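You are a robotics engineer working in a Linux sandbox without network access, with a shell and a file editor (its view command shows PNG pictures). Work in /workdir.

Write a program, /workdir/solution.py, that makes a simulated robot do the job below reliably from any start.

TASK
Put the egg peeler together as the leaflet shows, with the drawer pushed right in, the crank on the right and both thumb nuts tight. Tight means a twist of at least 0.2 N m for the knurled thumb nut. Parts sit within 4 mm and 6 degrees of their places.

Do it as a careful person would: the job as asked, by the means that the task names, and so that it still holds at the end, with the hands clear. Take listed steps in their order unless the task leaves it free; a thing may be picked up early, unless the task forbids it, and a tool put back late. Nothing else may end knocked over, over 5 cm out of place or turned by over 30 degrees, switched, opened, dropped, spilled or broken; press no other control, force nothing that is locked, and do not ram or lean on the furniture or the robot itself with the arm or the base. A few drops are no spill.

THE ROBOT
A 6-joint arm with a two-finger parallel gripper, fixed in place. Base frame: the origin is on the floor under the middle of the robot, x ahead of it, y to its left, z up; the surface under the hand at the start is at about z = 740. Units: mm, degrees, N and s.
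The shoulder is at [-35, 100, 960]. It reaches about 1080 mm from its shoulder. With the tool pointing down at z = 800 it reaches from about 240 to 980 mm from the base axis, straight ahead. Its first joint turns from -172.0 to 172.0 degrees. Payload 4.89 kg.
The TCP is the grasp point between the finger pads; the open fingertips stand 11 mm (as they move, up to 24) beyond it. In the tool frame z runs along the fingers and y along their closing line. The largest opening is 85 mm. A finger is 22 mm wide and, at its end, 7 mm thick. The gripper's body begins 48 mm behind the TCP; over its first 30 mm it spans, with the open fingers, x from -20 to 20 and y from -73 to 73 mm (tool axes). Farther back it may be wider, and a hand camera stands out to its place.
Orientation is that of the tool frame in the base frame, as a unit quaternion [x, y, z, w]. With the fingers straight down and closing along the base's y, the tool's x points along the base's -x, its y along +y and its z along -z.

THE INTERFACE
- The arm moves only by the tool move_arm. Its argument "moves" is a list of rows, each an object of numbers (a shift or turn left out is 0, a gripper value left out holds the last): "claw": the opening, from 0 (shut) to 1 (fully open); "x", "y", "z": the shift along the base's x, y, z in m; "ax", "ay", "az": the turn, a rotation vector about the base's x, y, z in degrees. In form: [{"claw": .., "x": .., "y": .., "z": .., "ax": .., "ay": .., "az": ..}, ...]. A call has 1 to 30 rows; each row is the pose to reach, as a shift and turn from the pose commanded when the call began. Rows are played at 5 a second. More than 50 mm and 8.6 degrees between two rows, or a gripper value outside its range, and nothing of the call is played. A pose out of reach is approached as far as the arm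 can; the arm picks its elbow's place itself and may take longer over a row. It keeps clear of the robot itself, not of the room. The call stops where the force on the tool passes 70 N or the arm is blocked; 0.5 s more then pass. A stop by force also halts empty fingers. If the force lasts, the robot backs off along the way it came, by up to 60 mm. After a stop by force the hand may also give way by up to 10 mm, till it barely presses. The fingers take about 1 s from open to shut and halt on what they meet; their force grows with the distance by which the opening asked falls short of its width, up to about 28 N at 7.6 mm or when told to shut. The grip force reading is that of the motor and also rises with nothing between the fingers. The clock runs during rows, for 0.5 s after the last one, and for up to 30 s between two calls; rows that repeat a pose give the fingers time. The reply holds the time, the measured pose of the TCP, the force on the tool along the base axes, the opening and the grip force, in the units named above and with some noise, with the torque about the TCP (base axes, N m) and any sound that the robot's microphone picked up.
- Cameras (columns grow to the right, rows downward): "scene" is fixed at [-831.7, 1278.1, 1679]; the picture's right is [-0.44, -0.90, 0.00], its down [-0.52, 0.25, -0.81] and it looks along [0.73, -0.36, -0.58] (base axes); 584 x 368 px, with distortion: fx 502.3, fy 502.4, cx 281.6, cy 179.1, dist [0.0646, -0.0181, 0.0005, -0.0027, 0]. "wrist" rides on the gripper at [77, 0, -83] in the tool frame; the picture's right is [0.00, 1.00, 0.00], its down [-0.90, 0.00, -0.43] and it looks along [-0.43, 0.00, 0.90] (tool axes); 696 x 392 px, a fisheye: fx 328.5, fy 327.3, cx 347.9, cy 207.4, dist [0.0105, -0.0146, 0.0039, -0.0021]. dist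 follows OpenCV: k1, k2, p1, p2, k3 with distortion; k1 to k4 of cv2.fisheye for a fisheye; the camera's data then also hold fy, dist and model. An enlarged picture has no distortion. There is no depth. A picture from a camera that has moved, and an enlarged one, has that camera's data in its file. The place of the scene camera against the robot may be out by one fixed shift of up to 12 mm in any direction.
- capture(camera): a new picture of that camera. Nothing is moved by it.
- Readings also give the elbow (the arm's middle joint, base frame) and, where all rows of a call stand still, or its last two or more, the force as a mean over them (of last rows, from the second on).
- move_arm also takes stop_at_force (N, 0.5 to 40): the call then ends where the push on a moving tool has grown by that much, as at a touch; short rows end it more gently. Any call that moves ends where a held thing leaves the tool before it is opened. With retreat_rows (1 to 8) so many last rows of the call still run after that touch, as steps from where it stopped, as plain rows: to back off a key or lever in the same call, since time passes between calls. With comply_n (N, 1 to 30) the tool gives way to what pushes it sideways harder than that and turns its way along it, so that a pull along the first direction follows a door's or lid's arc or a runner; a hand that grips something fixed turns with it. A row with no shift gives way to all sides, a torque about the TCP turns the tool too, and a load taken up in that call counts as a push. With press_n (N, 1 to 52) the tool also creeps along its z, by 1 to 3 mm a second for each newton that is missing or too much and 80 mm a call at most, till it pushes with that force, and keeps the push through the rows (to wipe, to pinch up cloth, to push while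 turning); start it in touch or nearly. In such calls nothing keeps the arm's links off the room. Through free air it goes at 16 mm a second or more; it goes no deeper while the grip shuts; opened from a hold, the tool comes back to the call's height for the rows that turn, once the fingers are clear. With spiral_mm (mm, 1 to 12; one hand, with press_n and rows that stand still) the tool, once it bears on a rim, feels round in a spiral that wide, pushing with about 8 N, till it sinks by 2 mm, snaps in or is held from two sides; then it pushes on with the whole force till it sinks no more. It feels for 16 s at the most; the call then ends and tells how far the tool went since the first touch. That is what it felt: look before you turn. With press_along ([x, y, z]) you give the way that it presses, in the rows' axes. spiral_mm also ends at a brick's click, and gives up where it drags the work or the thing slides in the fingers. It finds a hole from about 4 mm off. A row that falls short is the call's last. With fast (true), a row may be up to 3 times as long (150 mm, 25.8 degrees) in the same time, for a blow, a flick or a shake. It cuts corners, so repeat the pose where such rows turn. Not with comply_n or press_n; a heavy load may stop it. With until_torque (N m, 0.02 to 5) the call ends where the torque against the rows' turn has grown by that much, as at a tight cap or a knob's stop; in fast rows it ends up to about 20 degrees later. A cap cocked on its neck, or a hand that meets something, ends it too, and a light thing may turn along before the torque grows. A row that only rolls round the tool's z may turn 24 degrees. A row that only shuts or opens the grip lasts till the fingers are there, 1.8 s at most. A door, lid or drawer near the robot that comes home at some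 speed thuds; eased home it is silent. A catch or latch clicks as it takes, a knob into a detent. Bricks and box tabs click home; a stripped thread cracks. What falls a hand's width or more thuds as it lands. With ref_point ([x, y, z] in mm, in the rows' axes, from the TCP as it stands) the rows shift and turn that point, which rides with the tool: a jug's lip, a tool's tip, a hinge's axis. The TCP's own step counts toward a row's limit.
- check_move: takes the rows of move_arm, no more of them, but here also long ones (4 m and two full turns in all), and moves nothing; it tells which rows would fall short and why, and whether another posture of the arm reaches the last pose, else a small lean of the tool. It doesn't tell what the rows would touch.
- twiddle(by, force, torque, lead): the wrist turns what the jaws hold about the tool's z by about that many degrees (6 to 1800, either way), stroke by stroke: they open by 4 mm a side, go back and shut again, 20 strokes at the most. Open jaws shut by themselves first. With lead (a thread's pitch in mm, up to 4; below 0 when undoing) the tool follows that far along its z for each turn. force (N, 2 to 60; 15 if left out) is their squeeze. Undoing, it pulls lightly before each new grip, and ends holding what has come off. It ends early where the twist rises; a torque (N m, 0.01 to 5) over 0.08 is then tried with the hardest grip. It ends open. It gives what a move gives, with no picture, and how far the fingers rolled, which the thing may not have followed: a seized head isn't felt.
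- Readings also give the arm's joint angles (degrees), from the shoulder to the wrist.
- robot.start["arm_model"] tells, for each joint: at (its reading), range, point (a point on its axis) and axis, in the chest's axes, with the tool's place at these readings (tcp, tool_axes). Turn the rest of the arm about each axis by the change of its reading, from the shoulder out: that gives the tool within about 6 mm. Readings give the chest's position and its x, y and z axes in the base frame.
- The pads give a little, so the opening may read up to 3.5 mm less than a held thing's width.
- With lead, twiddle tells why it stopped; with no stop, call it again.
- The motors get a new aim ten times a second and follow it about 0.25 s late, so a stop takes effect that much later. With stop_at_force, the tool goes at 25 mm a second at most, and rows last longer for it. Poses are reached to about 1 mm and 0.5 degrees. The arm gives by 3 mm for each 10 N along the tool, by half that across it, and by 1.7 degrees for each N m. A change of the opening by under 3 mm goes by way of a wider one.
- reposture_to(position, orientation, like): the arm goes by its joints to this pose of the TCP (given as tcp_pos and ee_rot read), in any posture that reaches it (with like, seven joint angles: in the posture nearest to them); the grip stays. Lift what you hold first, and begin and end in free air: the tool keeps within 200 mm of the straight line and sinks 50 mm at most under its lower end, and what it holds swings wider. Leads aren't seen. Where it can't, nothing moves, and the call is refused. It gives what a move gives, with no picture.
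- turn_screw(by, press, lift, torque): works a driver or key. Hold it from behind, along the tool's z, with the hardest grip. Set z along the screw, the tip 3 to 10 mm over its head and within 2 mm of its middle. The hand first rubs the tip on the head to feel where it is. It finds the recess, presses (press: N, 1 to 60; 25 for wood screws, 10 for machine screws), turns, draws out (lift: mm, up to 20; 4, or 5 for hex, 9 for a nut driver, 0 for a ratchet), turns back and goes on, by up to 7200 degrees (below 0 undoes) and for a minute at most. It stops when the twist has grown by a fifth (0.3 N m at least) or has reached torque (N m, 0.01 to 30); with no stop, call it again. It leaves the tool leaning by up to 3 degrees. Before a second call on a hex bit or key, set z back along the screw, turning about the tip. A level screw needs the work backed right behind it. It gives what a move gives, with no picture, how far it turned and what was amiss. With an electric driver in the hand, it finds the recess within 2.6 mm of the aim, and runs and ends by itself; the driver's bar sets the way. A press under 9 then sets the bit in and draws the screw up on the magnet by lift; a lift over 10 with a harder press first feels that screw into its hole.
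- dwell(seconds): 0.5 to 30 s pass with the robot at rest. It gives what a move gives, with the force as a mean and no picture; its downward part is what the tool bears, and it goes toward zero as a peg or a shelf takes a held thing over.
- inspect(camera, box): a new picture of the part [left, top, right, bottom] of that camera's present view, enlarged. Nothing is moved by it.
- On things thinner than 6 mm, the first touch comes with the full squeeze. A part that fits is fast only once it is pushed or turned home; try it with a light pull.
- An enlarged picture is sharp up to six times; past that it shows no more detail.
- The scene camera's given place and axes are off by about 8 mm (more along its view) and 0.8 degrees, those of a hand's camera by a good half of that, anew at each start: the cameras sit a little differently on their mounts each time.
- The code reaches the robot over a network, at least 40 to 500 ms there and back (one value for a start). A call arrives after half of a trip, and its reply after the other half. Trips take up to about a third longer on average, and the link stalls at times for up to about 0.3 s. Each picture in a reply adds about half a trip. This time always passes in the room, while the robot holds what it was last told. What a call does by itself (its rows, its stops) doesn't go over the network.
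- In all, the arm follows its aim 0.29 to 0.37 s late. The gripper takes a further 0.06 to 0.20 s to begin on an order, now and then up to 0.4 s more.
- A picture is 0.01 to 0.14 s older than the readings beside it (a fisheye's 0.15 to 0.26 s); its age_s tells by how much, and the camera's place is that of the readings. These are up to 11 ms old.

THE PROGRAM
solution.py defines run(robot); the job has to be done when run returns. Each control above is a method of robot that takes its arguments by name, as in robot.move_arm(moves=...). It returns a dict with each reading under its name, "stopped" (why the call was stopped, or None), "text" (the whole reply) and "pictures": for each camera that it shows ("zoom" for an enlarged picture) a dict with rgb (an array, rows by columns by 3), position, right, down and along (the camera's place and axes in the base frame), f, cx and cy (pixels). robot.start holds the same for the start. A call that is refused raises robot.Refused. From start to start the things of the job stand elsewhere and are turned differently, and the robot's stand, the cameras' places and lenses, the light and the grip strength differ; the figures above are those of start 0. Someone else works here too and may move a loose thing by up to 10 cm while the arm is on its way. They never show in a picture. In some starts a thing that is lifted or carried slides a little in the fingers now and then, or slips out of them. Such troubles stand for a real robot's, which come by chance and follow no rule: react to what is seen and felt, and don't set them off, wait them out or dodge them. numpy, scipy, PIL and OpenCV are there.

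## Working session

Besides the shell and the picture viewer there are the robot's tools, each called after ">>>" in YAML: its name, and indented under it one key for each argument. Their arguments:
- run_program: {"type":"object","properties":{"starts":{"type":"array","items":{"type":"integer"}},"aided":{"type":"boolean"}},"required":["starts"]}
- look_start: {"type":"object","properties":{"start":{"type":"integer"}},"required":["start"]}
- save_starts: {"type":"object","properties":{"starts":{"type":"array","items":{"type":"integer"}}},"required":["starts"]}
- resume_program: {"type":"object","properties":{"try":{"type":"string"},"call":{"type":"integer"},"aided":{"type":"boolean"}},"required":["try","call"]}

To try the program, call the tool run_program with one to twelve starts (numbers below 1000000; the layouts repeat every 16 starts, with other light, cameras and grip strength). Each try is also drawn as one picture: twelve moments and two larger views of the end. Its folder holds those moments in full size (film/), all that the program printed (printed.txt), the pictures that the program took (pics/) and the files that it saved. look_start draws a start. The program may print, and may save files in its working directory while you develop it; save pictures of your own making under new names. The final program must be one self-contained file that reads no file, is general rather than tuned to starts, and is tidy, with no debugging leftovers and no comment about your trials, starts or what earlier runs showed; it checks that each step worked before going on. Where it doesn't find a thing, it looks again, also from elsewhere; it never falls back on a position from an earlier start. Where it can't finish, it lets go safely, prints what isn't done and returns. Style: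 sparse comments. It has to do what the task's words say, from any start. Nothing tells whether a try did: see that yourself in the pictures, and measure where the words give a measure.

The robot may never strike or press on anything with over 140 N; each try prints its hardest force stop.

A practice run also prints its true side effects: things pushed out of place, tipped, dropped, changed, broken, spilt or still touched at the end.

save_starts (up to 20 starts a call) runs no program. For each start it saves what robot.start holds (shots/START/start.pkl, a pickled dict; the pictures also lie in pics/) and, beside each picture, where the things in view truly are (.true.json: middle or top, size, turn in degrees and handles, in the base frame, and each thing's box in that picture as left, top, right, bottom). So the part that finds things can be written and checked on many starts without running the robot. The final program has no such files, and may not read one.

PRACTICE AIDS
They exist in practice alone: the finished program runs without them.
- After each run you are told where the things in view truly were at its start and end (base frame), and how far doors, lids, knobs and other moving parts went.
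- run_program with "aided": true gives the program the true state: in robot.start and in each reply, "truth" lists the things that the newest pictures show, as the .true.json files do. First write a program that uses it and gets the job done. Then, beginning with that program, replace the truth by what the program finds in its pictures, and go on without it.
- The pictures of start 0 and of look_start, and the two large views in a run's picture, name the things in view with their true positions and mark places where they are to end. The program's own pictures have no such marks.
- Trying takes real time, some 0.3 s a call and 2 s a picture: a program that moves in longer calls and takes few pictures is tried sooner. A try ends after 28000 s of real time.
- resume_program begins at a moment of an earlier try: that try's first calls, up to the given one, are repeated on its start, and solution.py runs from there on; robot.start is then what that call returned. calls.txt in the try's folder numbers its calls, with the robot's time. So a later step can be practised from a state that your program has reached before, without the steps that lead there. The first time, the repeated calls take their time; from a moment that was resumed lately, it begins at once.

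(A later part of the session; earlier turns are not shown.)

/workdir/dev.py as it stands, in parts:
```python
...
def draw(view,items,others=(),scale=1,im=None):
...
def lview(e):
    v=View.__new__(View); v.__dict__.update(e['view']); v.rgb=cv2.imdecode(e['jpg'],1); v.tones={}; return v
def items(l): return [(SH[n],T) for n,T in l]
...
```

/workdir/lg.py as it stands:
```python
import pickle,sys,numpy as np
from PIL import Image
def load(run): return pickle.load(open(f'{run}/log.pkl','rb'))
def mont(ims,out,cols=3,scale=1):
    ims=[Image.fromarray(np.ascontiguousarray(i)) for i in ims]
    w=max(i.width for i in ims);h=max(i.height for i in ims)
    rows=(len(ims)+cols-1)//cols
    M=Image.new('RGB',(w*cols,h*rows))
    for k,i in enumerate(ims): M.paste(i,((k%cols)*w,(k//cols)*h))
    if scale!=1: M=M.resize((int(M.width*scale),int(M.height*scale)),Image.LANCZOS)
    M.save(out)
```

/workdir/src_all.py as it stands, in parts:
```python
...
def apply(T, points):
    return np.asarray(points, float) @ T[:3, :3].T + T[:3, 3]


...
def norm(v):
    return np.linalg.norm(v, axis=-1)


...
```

```bash
cd /workdir; for s in 21 22 25 28 29 30; do echo == $s; grep -v -e loose -e CRASH runs/013_start$s/log.txt | cut -c1-200; done
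```

```text
== 21
  31   58.8 calibrate <0.74 n9276>
  31   58.8 take shell drawer 0.21 [136.72   0.01  -0.01] [137.77   0.     0.  ] [  0.   -70.75  21.  ]
  33   87.6 spot shell drawer <0.70 n264> [-0.43 -0.82 -0.   -0.   -0.   -0.18] #0
  35   93.0 descend None [ 0.39  0.11 -0.06  0.05 -0.14  0.12] [-0.7  1.  -0.2]
  36   95.1 grip 24.90 24.50 44.60 [-0.01  0.04  0.37]
  37   97.8 lifted 24.90 [-0.33  0.07 -1.36] [-0.07, 0.06, 0.0]
  39  100.7 held shell drawer <0.63 n72> [-0.92 -0.13 -0.18 -0.26  0.25 -0.05] <0.66 n70> [ 6.95 -0.08 -0.96 -0.04 -0.03 -0.03] #1
  39  100.7 frame <0.71 n18> [-0.14 -0.69 -0.    0.   -0.    0.08] #2
  42  111.2 drawer in -62 None [  1.53 -61.83  11.96  -0.09  -0.2   -0.17] [-0.4 -1.  -1.6]
  43  113.2 drawer down [  0.26 -61.77   8.86  -0.09  -0.2   -0.17] [-0.1 -0.2 -0.8]
  49  131.5 drawer pushed stopped in row 17: the force on the tool changed by as much as was asked; the commanded pose now lies on the row's line, as far along as the tool got [10.24 -0.16 -2.03 -0.21
  51  134.7 confirm shell drawer <0.13 n96> [-0.28  0.26  1.1  -0.1  -0.13  0.2 ] #3
  51  134.7 take rubber roller 0.19 [49.47  0.02  0.  ] [137.77   0.     0.  ] [-15.   0.   0.]
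  53  139.0 spot rubber roller <0.95 n156> [ 0.11  0.47 -0.    0.    0.   -0.09] #4
  55  144.4 descend None [ 0.31  0.07  0.81 -0.05  0.12  0.21] [ 0.1 -0.5  0.2]
  56  146.6 grip 29.30 30 44.30 [-0.02 -0.31  0.04]
  57  149.3 lifted 29.30 [-0.06 -0.35 -2.12] [-0.03, 0.04, -0.02]
  59  154.8 held rubber roller <0.97 n69> [-0.14 -0.   -0.17 -0.    0.28  0.01] <0.96 n70> [-0.03  0.02  0.54  0.    1.07  0.  ] #5
  59  154.8 frame <0.88 n325> [-0.39 -0.12  0.   -0.   -0.    0.06] #6
  65  164.4 settled [-0.35  0.05 45.73  0.21  0.24  0.02] 45.73
  67  168.4 sunk stopped in row 3: th 37.65 [-0.42 -0.46 37.65  0.25  0.13 -0.08] [-0.6 -1.2 -2.3] [-0.01, -0.04, -0.08]
  68  176.9 STOPPED stopped in row 2: it sank and bears again, or is held from two sides; the commanded pose is now the measured one
  68  176.9 spiral stopped in row 2: it sank and bears again, or is held from two sides; the commanded pose is now the measured one 0.75 [ 0.6   0.47  0.75 -0.37  0.14  1.  ] [-0.62 -0.6   1.51] [-0.0
  72  182.2 confirm rubber roller <0.96 n157> [-0.33 -0.71 -0.76 -0.    0.87  0.15] #7
  72  182.2 take rubber roller 2.56 [ 49.28   0.02 -20.  ] [137.77   0.     0.  ] [-15.   0.   0.]
  74  188.3 spot rubber roller <0.88 n178> [ 0.23  1.06 -0.   -0.    0.    0.06] #8
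== 22
  31   54.3 calibrate <0.77 n8520>
  31   54.3 take shell drawer 0.19 [-42.18  -0.01  -0.03] [91.02  0.   -0.  ] [  0.   -70.75  21.  ]
  34   87.3 spot shell drawer <0.57 n259> [ 0.1  -0.57 -0.    0.    0.   -0.24] #0
  36   92.4 descend None [ 0.5   0.02 -0.13  0.04 -0.16 -0.11] [ 0.   0.2 -0.1]
  37   94.6 grip 24.70 24.50 30.20 [0.02 0.13 0.17]
  38   97.2 lifted 24.70 [-0.04  0.03 -0.91] [0.05, -0.1, 0.0]
  39   99.3 STOPPED stopped in row 8: the held thing left the tool; the commanded pose is now the measured one
== 25
  31   51.6 calibrate <0.75 n9536>
  31   51.6 take shell drawer 0.19 [129.38   0.02  -0.03] [121.99   0.01   0.  ] [  0.   -70.75  21.  ]
  33   79.7 spot shell drawer <0.84 n265> [ 0.39 -0.92 -0.   -0.    0.   -0.9 ] #0
  35   84.6 descend None [ 0.11 -0.67 -0.07 -0.14  0.07  0.17] [ 0.7  0.6 -0.2]
  36   86.3 grip 24.70 24.50 26.90 [-0.11  0.09  0.12]
  37   88.8 lifted 24.70 [ 0.02 -0.17 -0.8 ] [-0.07, 0.03, -0.02]
  39   91.6 held shell drawer <0.73 n130> [ 0.14 -0.08 -0.01  0.13  0.01 -0.07] <0.73 n130> [ 0.14 -0.08 -0.02  0.13  0.01 -0.07] #1
  39   91.6 frame <0.72 n123> [-0.1   0.2  -0.   -0.   -0.   -0.04] #2
  42  101.1 drawer in -64 None [  0.33 -63.87  11.32   0.03  -0.01  -0.23] [-0.2 -0.6 -1.1]
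  43  103.1 drawer down [  0.08 -63.79   8.24   0.13   0.05  -0.23] [ 1.1 -0.4  0.1]
  49  120.6 drawer pushed stopped in row 18: the force on the tool changed by as much as was asked; the commanded pose now lies on the row's line, as far along as the tool got [ 9.09 -0.07 -2.78  0.29
  51  123.5 confirm shell drawer <0.20 n78> [-0.29  0.75  0.67 -0.25  0.32 -0.2 ] #3
  51  123.5 take rubber roller 0.18 [50.47  0.02 -0.  ] [121.99   0.01   0.  ] [-15.   0.   0.]
  53  126.3 spot rubber roller <0.95 n186> [ 0.12  0.51 -0.   -0.    0.    0.12] #4
  55  131.0 descend None [ 0.31 -0.1   0.3   0.2  -0.39  0.43] [-0.1 -0.4  0.2]
  56  132.7 grip 29.70 30 26.30 [-0.11  0.03  0.32]
  57  135.3 lifted 29.20 [ 0.23  0.26 -2.15] [0.02, 0.02, -0.02]
  59  140.0 held rubber roller <0.95 n92> [ 0.45 -0.04 -0.09  0.   -0.54 -0.05] <0.72 n61> [ 1.36 -0.03 -1.91  0.   -4.03 -0.03] #5
  59  140.0 frame <0.79 n343> [-0.13 -0.26 -0.   -0.    0.    0.06] #6
  68  152.3 settled [ 0.53 -0.03 46.02  0.1  -0.09 -0.09] 46.02
  70  158.6 sunk stopped in row 15: t 1.05 [ 0.14 -0.29  1.05  0.12 -0.6  -0.09] [ 0.5 -1.2 -0.9] [0.17, 0.08, 0.04]
  74  163.6 confirm rubber roller <0.97 n183> [-0.33  0.55 -0.25 -0.    0.62  0.  ] #7
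  74  163.6 take rubber roller 1.82 [50.49  0.   -0.  ] [121.99   0.01   0.  ] [-15.   0.   0.]
  76  168.3 spot rubber roller <0.96 n186> [-0.15  0.74 -0.    0.    0.    0.11] #8
  78  173.2 descend None [-0.68 -0.05 -0.03 -0.01 -0.51  0.04] [-0.2 -0.7 -0.6]
  79  175.0 grip 29.10 30 27.20 [ 0.09 -0.04  0.22]
  80  177.5 lifted 29.10 [ 0.1  -0.12 -1.99] [-0.04, 0.02, -0.01]
  82  182.3 held rubber roller <0.88 n94> [ 0.64  0.04  0.29 -0.   -0.36  0.04] <0.91 n95> [ 0.65  0.01  1.45 -0.   -0.27 -0.01] #9
  82  182.3 frame <0.84 n347> [ 0.1  -0.22 -0.   -0.    0.    0.03] #10
  90  193.3 settled [ 0.    0.32 23.57  0.28 -0.34  0.07] 23.57
  92  197.9 sunk None -2.53 [ 0.23 -0.06 -2.53  0.28 -0.34  0.07] [ 1.2 -1.1 -3.2] [-0.01, 0.02, -0.02]
  96  202.5 confirm rubber roller <0.98 n183> [-0.73  0.38  0.83 -0.    0.25  0.09] #11
  96  202.5 take feed spiral 1.85 [61.54 -0.01 28.01] [-58.01  -0.01  -0.  ] [29.68  4.51  1.64]
  98  208.4 spot feed spiral <0.51 n408> [ 0.67 -0.43  0.   -0.25 -0.    0.43] #12
 100  213.2 descend None [ 0.33 -0.23 -0.22 -0.13 -0.57  0.25] [0.5 0.1 0.4]
 101  214.9 grip 29.60 20.40 26.10 [ 0.13 -0.21 -0.15]
== 28
  31   55.6 calibrate <0.78 n9235>
  31   55.6 take shell drawer 0.20 [129.42   0.02   0.01] [135.82   0.01   0.01] [  0.   -70.75  21.  ]
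  33   84.3 spot shell drawer <0.83 n261> [ 0.06 -0.31 -0.   -0.   -0.    0.02] #0
  35   89.5 descend None [ 0.2  -0.05  0.67 -0.04 -0.09  0.01] [ 0.2 -0.2  0.8]
  36   91.3 grip 24.80 24.50 35.30 [0.04 0.15 0.02]
  37   94.0 lifted 24.80 [ 0.15  0.13 -1.18] [-0.01, 0.01, 0.01]
  39   97.0 held shell drawer <0.62 n88> [ 0.19  0.    0.02  0.19 -0.07  0.05] <0.69 n88> [ 0.66  0.03  0.08 -0.2  -0.83 -0.02] #1
  39   97.0 frame <0.61 n36> [ 0.14 -0.27 -0.   -0.   -0.   -0.  ] #2
  42  106.8 drawer in -64 None [  0.39 -63.17  11.47   0.04   0.04  -0.03] [ 0.3  0.6 -1. ]
  43  108.7 drawer down [ -0.67 -63.53   8.84   0.26   0.13  -0.07] [0.  0.2 0.7]
  49  126.7 drawer pushed stopped in row 18: the force on the tool changed by as much as was asked; the commanded pose now lies on the row's line, as far along as the tool got [ 5.49 -0.04 -3.21  0.51
  51  129.8 confirm shell drawer <0.46 n89> [ 0.21  1.18  0.27 -0.55  0.01 -0.01] #3
  51  129.8 take rubber roller 0.20 [45.75  0.   -0.  ] [135.82   0.01   0.01] [-15.   0.   0.]
  53  133.3 spot rubber roller <0.96 n160> [-0.54  0.38 -0.    0.    0.    0.06] #4
  55  138.4 descend None [ 0.32 -0.02  0.18  0.3  -0.12  0.16] [-0.2  0.   0.6]
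  56  140.3 grip 29.20 30 34.50 [ 0.04 -0.26  0.18]
  57  142.9 lifted 29.20 [-0.42  0.02 -2.21] [-0.04, 0.02, 0.0]
  59  148.1 held rubber roller <0.94 n65> [-0.36 -0.01 -0.06  0.    0.38  0.01] <0.98 n96> [ 0.36 -0.03  1.9  -0.    3.8  -0.04] #5
  59  148.1 frame <0.87 n312> [ 0.02 -0.07  0.   -0.   -0.    0.07] #6
  65  156.9 settled [ 0.13  0.33 46.42 -0.32 -0.14 -0.13] 46.42
  67  163.5 sunk stopped in row 14: t 1.90 [ 0.04  0.23  1.9  -0.4  -1.16 -0.13] [0.3 0.2 0.7] [0.15, 0.15, 0.01]
  68  180.9 spiral None 2.04 [ 1.25  1.9   2.04 -1.14 -2.69  0.22] [0.51 0.52 3.35] [0.13, 0.0, -0.26]
  69  182.2 sunk 2.12 [-0.1  0.2 -2.4]
  74  190.7 settled [ 0.24 -0.19 47.7   0.14 -0.07  0.13] 47.70
  75  192.0 sunk stopped in row 3: th 46.60 [ 0.53  0.09 46.6   0.14 -0.07  0.13] [-0.5 -0.1 -1.7] [-0.02, -0.01, -0.05]
  76  202.2 STOPPED stopped in row 2: it sank and bears again, or is held from two sides; the commanded pose is now the measured one
  76  202.2 spiral stopped in row 2: it sank and bears again, or is held from two sides; the commanded pose is now the measured one 2.20 [-0.07  1.39  2.2   0.05 -2.58 -0.24] [-1.18 -1.74  0.36] [-0.0
  77  203.5 sunk 2.23 [-0.2 -0.4  1. ]
  84  214.8 settled [-0.09  0.43 46.41  0.04 -0.11  0.12] 46.41
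  86  218.7 sunk stopped in row 3: th 36.11 [ 0.33  0.56 36.11  0.04 -0.11  0.12] [-0.2 -0.6 -2.6] [-0.06, -0.03, -0.03]
  87  227.5 STOPPED stopped in row 2: it sank and bears again, or is held from two sides; the commanded pose is now the measured one
  87  227.5 spiral stopped in row 2: it sank and bears again, or is held from two sides; the commanded pose is now the measured one 1.91 [-0.34  1.07  1.91 -0.05 -2.63 -0.28] [ 0.   -0.9   1.42] [0.09
  88  228.8 sunk 1.93 [-0.3  0.4 -1.5]
== 29
  31   62.1 calibrate <0.78 n8848>
  31   62.1 take shell drawer 0.29 [135.78  -0.03   0.02] [143.88   0.01   0.  ] [  0.   -70.75  21.  ]
  33   90.9 spot shell drawer <0.61 n263> [ 0.87 -0.05 -0.   -0.    0.   -0.85] #0
  35   96.7 descend None [-0.19 -0.19 -0.49  0.02 -0.03 -0.03] [-0.8 -0.4 -0.2]
  36   98.7 grip 24.80 24.50 40.60 [-0.04  0.34  0.09]
  37  101.6 lifted 24.80 [ 0.09 -0.2  -1.  ] [-0.06, 0.04, 0.01]
  39  104.7 held shell drawer <0.66 n87> [-0.82 -0.11 -0.3   0.05  0.36 -0.13] <0.71 n78> [ 6.77 -0.05 -3.2  -0.06 -0.2   0.08] #1
  39  104.7 frame <0.65 n27> [-0.36  0.38  0.   -0.   -0.   -0.05] #2
  42  115.8 drawer in -62 None [  0.05 -62.07  10.86   0.06  -0.04   0.  ] [ 0.   0.3 -1.4]
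  43  118.0 drawer down [  0.07 -62.23   7.1    0.16  -0.     0.  ] [ 0.1  0.3 -1.3]
  49  137.0 drawer pushed stopped in row 17: the force on the tool changed by as much as was asked; the commanded pose now lies on the row's line, as far along as the tool got [10.43 -0.42 -2.41 -0.06
  51  140.2 confirm shell drawer <0.36 n82> [ 0.66  1.12  0.52 -0.47  0.04 -0.13] #3
  51  140.2 take rubber roller 0.20 [44.09 -0.01  0.  ] [143.88   0.01   0.  ] [-15.   0.   0.]
  53  144.3 spot rubber roller <0.88 n160> [-0.36  0.42 -0.    0.    0.    0.07] #4
  55  150.1 descend None [-0.35  0.15  0.3  -0.06 -0.16  0.  ] [-0.2 -0.2  0.1]
  56  152.3 grip 29.30 30 40.80 [0.06 0.09 0.06]
  57  155.2 lifted 29.30 [-0.17  0.09 -2.08] [-0.01, 0.05, -0.01]
  59  160.3 held rubber roller <0.98 n66> [ 0.    0.01  0.41  0.   -0.56  0.01] <0.98 n66> [ 0.05 -0.01  0.94  0.   -0.76 -0.01] #5
  59  160.3 frame <0.86 n322> [ 0.01 -0.09 -0.   -0.    0.    0.04] #6
  62  165.9 settled [ 0.01 -0.29 46.2  -0.18  0.15 -0.14] 46.20
  64  172.8 sunk stopped in row 15: t 0.53 [ 0.01 -0.28  0.53 -0.26 -0.36 -0.1 ] [ 0.1 -0.4 -2. ] [-0.02, 0.0, 0.04]
  68  178.3 confirm rubber roller <0.97 n156> [-0.11 -0.41 -0.83 -0.    1.07  0.04] #7
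  68  178.3 take rubber roller 1.85 [44.11 -0.01  0.  ] [143.88   0.01   0.  ] [-15.   0.   0.]
  70  184.2 spot rubber roller <0.96 n160> [-0.81  0.46 -0.    0.    0.    0.02] #8
  72  190.0 descend None [-0.49 -0.12 -0.84  0.07 -0.48  0.08] [0.2 0.2 0.2]
  73  192.2 grip 29.20 30 40.50 [ 0.5  -0.27  1.59]
  74  195.0 lifted 29.20 [-0.11  0.01 -1.98] [-0.01, 0.02, -0.01]
  76  200.5 held rubber roller <0.91 n70> [-0.21  0.02  0.61  0.   -0.45  0.02] <0.91 n70> [-0.07  0.01  1.86  0.    0.    0.  ] #9
  76  200.5 frame <0.86 n362> [ 0.05 -0.03 -0.   -0.    0.    0.05] #10
  78  204.5 settled [-0.19  0.12 23.17  0.03 -0.63  0.11] 23.17
  80  209.7 sunk None -2.03 [ 0.04 -0.2  -2.03  0.03 -0.63  0.11] [ 0.2 -0.6 -2. ] [-0.03, -0.01, -0.02]
  84  215.3 confirm rubber roller <0.99 n158> [-0.13 -0.74  0.53  0.    0.53  0.11] #11
  84  215.3 take feed spiral 1.47 [40.36 -0.04  8.01] [-36.12  -0.01 -10.  ] [ 9.01 -4.8   0.  ]
  86  222.1 spot feed spiral <0.52 n443> [-0.86 -0.15 -0.    0.2  -0.    0.17] #12
  88  227.7 descend stopped in row 14: the force on the tool changed by as much as was asked; the commanded pose now lies on the row's line, as far along as the tool got [ -0.91   0.58 -10.86   0.05  
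== 30
  31   51.2 calibrate <0.80 n9022>
  31   51.2 take shell drawer 0.20 [130.32   0.01   0.01] [132.92   0.     0.01] [  0.   -70.75  21.  ]
  33   79.7 spot shell drawer <0.69 n261> [-0.33 -0.35 -0.   -0.   -0.    0.2 ] #0
  35   84.4 descend None [ 0.36 -0.22  0.4   0.06  0.11  0.21] [ 0.3 -0.1  0.3]
  36   86.1 grip 24.80 24.50 19.40 [-0.01 -0.05  0.1 ]
  37   88.6 lifted 24.80 [ 0.02 -0.04 -1.41] [-0.07, 0.04, -0.01]
  39   91.3 held shell drawer <0.57 n86> [ 0.16 -0.07 -0.02 -0.38 -0.03  0.08] <0.53 n96> [-4.1  -0.06  0.83  0.    0.79  0.04] #1
  39   91.3 frame <0.70 n31> [-0.2  -0.02  0.    0.    0.    0.03] #2
  42  101.0 drawer in -62 None [  0.95 -61.7   11.09  -0.13   0.02  -0.17] [-0.1 -0.6 -0.8]
  43  102.8 drawer down [  0.98 -61.79   8.45   0.08   0.11  -0.17] [1.1 0.5 0.2]
  49  120.2 drawer pushed stopped in row 17: the force on the tool changed by as much as was asked; the commanded pose now lies on the row's line, as far along as the tool got [ 6.57 -0.7  -2.31  0.16
  51  123.2 confirm shell drawer <0.25 n62> [ 0.62  1.28  0.36 -0.48  0.03 -0.11] #3
  51  123.2 take rubber roller 0.18 [61.81  0.01  0.  ] [132.92   0.     0.01] [-15.   0.   0.]
  53  126.0 spot rubber roller <0.97 n156> [-0.37  0.32 -0.   -0.    0.   -0.03] #4
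  55  130.7 descend None [ 0.82 -0.68  0.11  0.31 -0.07  0.29] [ 0.2  0.8 -0.6]
  56  132.5 grip 29.50 30 20.40 [-0.16  0.1  -0.08]
  57  135.0 lifted 29.50 [-0.01 -0.19 -1.78] [-0.02, 0.02, -0.04]
  59  138.9 held rubber roller <0.96 n66> [ 0.16 -0.02  0.35 -0.   -0.45 -0.03] <0.97 n65> [ 0.09 -0.03  0.27  0.   -1.8  -0.03] #5
  59  138.9 frame <0.86 n321> [-0.31 -0.32  0.   -0.    0.    0.06] #6
  67  149.8 settled [ 0.03  0.37 46.77 -0.14 -0.06 -0.07] 46.77
  69  156.7 sunk stopped in row 15: t 0.14 [ 0.03  0.26  0.14 -0.16 -0.32 -0.17] [ 0.3  0.4 -2.2] [-0.03, 0.02, -0.01]
  73  161.2 confirm rubber roller <0.98 n156> [-0.3   0.34 -0.79 -0.    0.79  0.01] #7
  73  161.2 take rubber roller 1.83 [61.88  0.02  0.  ] [132.92   0.     0.01] [-15.   0.   0.]
  75  165.3 spot rubber roller <0.96 n158> [-0.33  0.23 -0.   -0.    0.   -0.09] #8
  77  170.0 descend None [-0.11  0.39 -0.63  0.02 -0.24  0.05] [-0.3  0.2 -0.2]
  78  171.7 grip 29.20 30 19.90 [ 0.35 -0.12  0.26]
  79  174.2 lifted 29.20 [-0.02 -0.19 -2.26] [-0.01, 0.02, -0.01]
  81  178.6 held rubber roller <0.88 n69> [-0.08  0.    0.33  0.   -0.14 -0.  ] <0.88 n71> [ 0.1  -0.02  1.45 -0.    0.78 -0.  ] #9
  81  178.6 frame <0.85 n363> [ 0.23 -0.37 -0.    0.    0.    0.05] #10
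  88  188.1 settled [-0.22  0.34 23.03 -0.14 -0.35 -0.1 ] 23.03
  90  192.7 sunk None -1.77 [ 0.14 -0.   -1.77 -0.14 -0.35 -0.1 ] [ 0.5  0.6 -2.2] [-0.01, -0.03, 0.0]
  94  197.3 confirm rubber roller <0.99 n159> [-0.27  0.08  0.54  0.    0.11 -0.15] #11
  94  197.3 take feed spiral 1.20 [33.06  0.08  8.01] [-47.08  -0.    -0.01] [27.61  4.8   0.  ]
  96  203.2 spot feed spiral <0.60 n392> [-0.29  0.82  0.    0.02 -0.   -0.37] #12
  98  207.9 descend None [ 0.43  0.25 -0.2  -0.04 -0.19 -0.04] [ 0.4 -0.6 -0.6]
  99  209.5 grip 30.20 20.40 19.90 [-0.13 -0.17  0.09]
```

```bash
cd /workdir; python - <<'E'
from dev import *
ims=[]
for run,k in (('013_start28',5),('013_start25',5),('013_start28',6),('013_start28',1),('013_start28',3),('013_start29',12)):
    e=load('runs/'+run)[k]; ims.append(draw(lview(e),items(e['draw']),items(e['others'])))
mont(ims,'v/a.png',3,.8)
E
```

```text
(no output)
```

View /workdir/v/a.png

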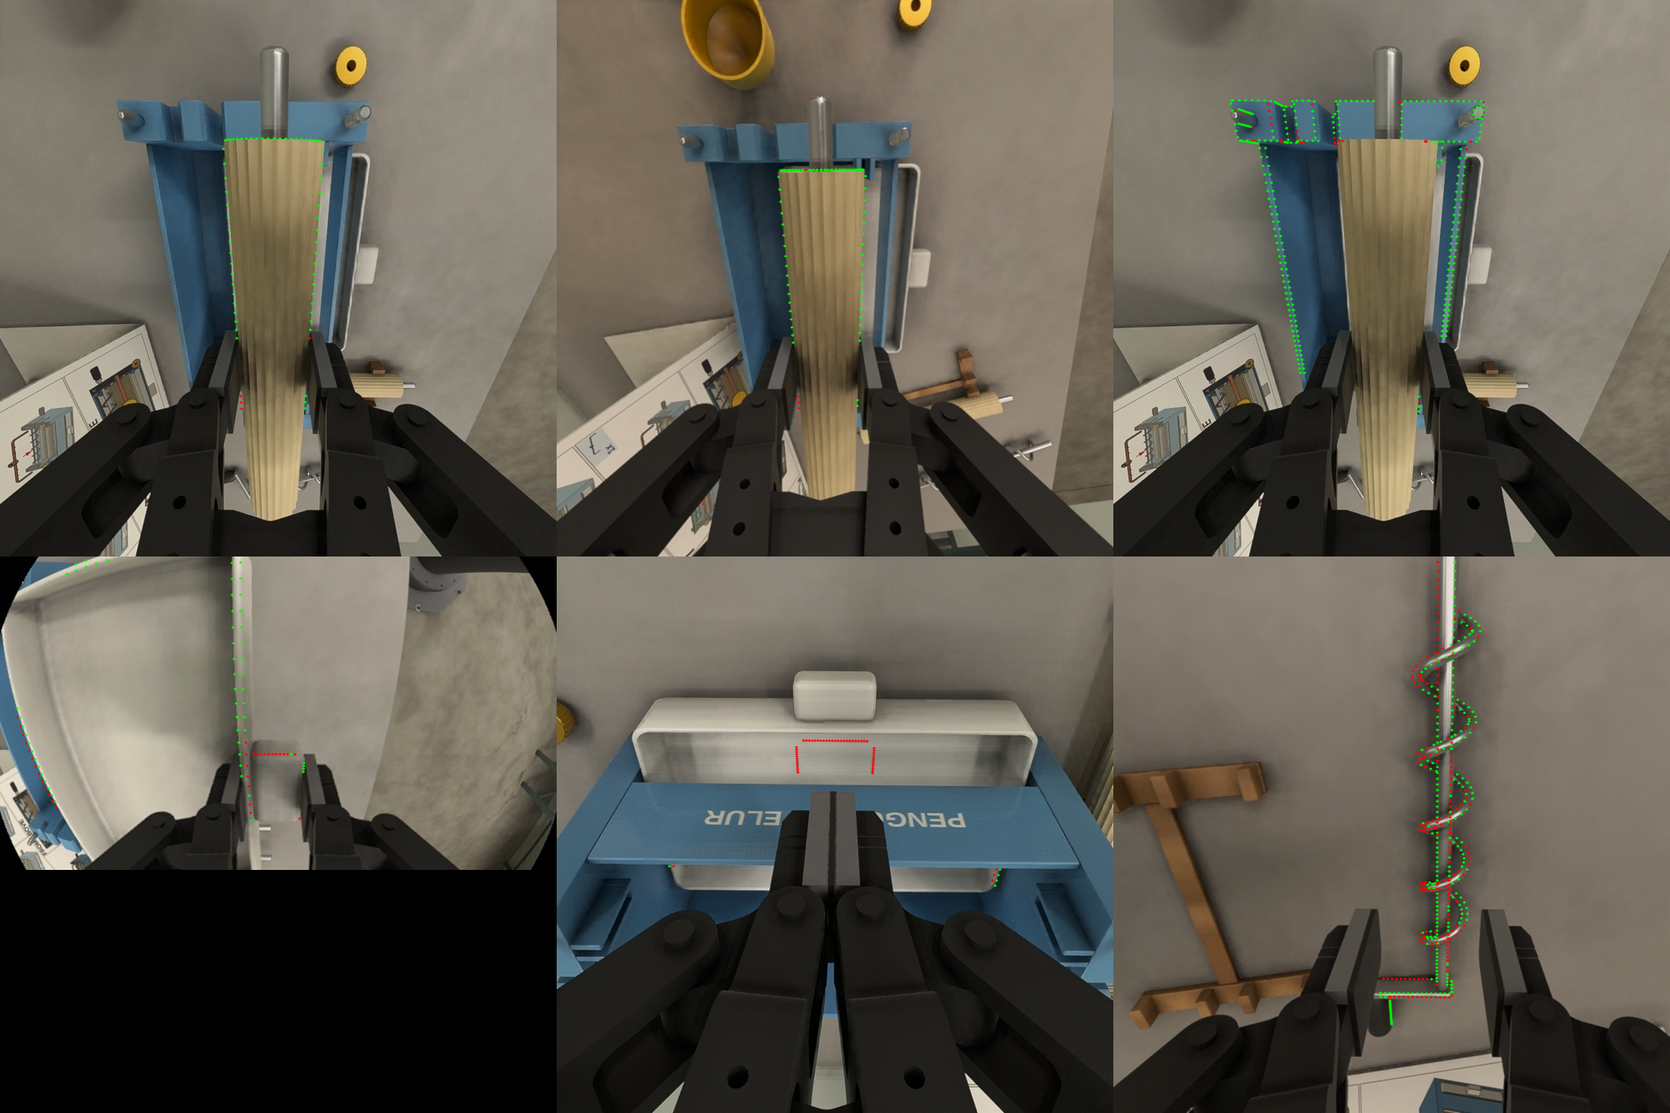

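View /workdir/runs/013_start22/film.png

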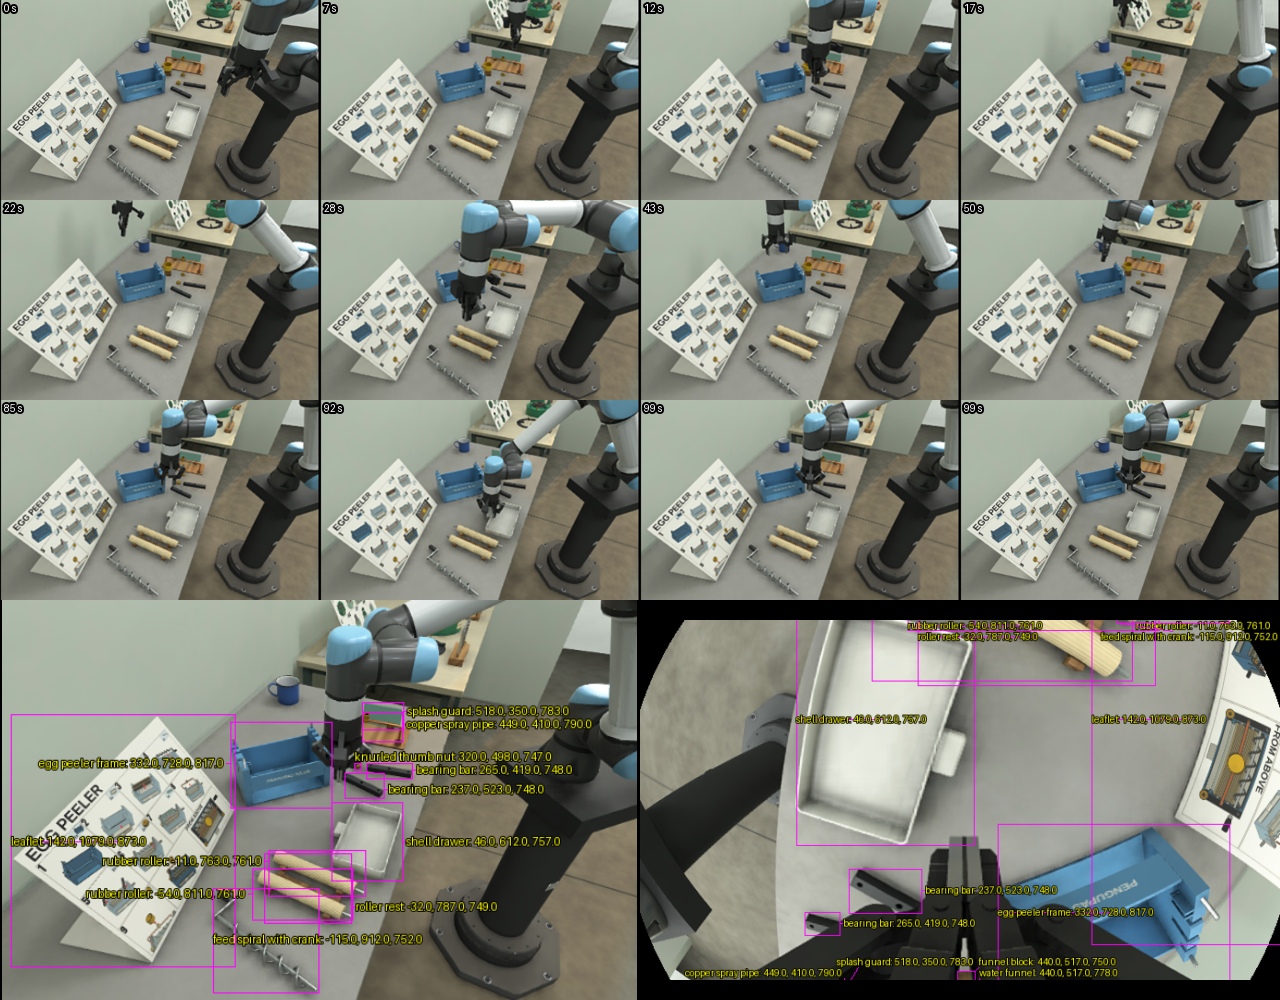

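```bash
cd /workdir; cat >> dev.py <<'E'
KEY={'shell drawer':'drawer','rubber roller':'rubber roller','feed spiral':'spiral','bearing bar':'bar','thumb nut':'nut','splash guard':'guard','spray pipe':'pipe','water funnel':'water funnel','frame':'frame'}
def truth_of(e,i=0):
    n,T=e['draw'][i]
    c=[t for t in e['truth'].values() if KEY[n] in t['name']]
    return min(c,key=lambda t:norm(t['centre']-T[:3,3])) if c else None
MID={'shell drawer':(0,-11,17),'rubber roller':(0,0,0),'feed spiral':(25,-19.5,0),'bearing bar':(0,0,8),'thumb nut':(0,0,7.5),'splash guard':(0,0,37.5),'spray pipe':(0,0,44.5),'water funnel':(0,0,33),'frame':(0,0,77.5)}
E
python - <<'E'
from dev import *
for s in (21,25,28,29,30):
    for k,e in enumerate(load(f'runs/013_start{s}')):
        if e['name']=='held':
            t=truth_of(e); n,T=e['draw'][0]; H=e['view']['hand']
            print(s,k,n,(H[:3,:3].T@(t['centre']-apply(T,MID[n]))).round(1),t['tilt'],t['foot_top_z'],t['size'])
E
```

```text
21 1 shell drawer [2.  0.4 0.4] 0 [860.0, 894.0] [200.0, 144.0, 34.0]
21 5 rubber roller [ 0.9 -0.5  1.3] 0 [924.0, 955.0] [238.0, 29.0, 29.0]
25 1 shell drawer [-0.2  0.5  0.5] 0 [861.0, 896.0] [200.0, 144.0, 34.0]
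25 5 rubber roller [-0.  -0.4  0.7] 0 [923.0, 952.0] [238.0, 29.0, 29.0]
25 9 rubber roller [-0.7 -0.2  1.7] 1 [920.0, 953.0] [238.0, 29.0, 29.0]
28 1 shell drawer [0.3 0.3 0.8] 0 [859.0, 893.0] [200.0, 144.0, 34.0]
28 5 rubber roller [1.1 0.  2.4] 2 [917.0, 956.0] [238.0, 29.0, 29.0]
29 1 shell drawer [ 1.9  0.3 -2.2] 0 [864.0, 898.0] [200.0, 144.0, 34.0]
29 5 rubber roller [-0.3  0.1  1.3] 0 [922.0, 952.0] [238.0, 29.0, 29.0]
29 9 rubber roller [-0.   0.4  1.1] 0 [923.0, 954.0] [238.0, 29.0, 29.0]
30 1 shell drawer [0.6 0.2 0.2] 0 [859.0, 895.0] [200.0, 144.0, 34.0]
30 5 rubber roller [ 0.2 -0.2 -0.4] 0 [924.0, 953.0] [238.0, 29.0, 29.0]
30 9 rubber roller [-0.4  0.   0.5] 0 [923.0, 954.0] [238.0, 29.0, 29.0]
```

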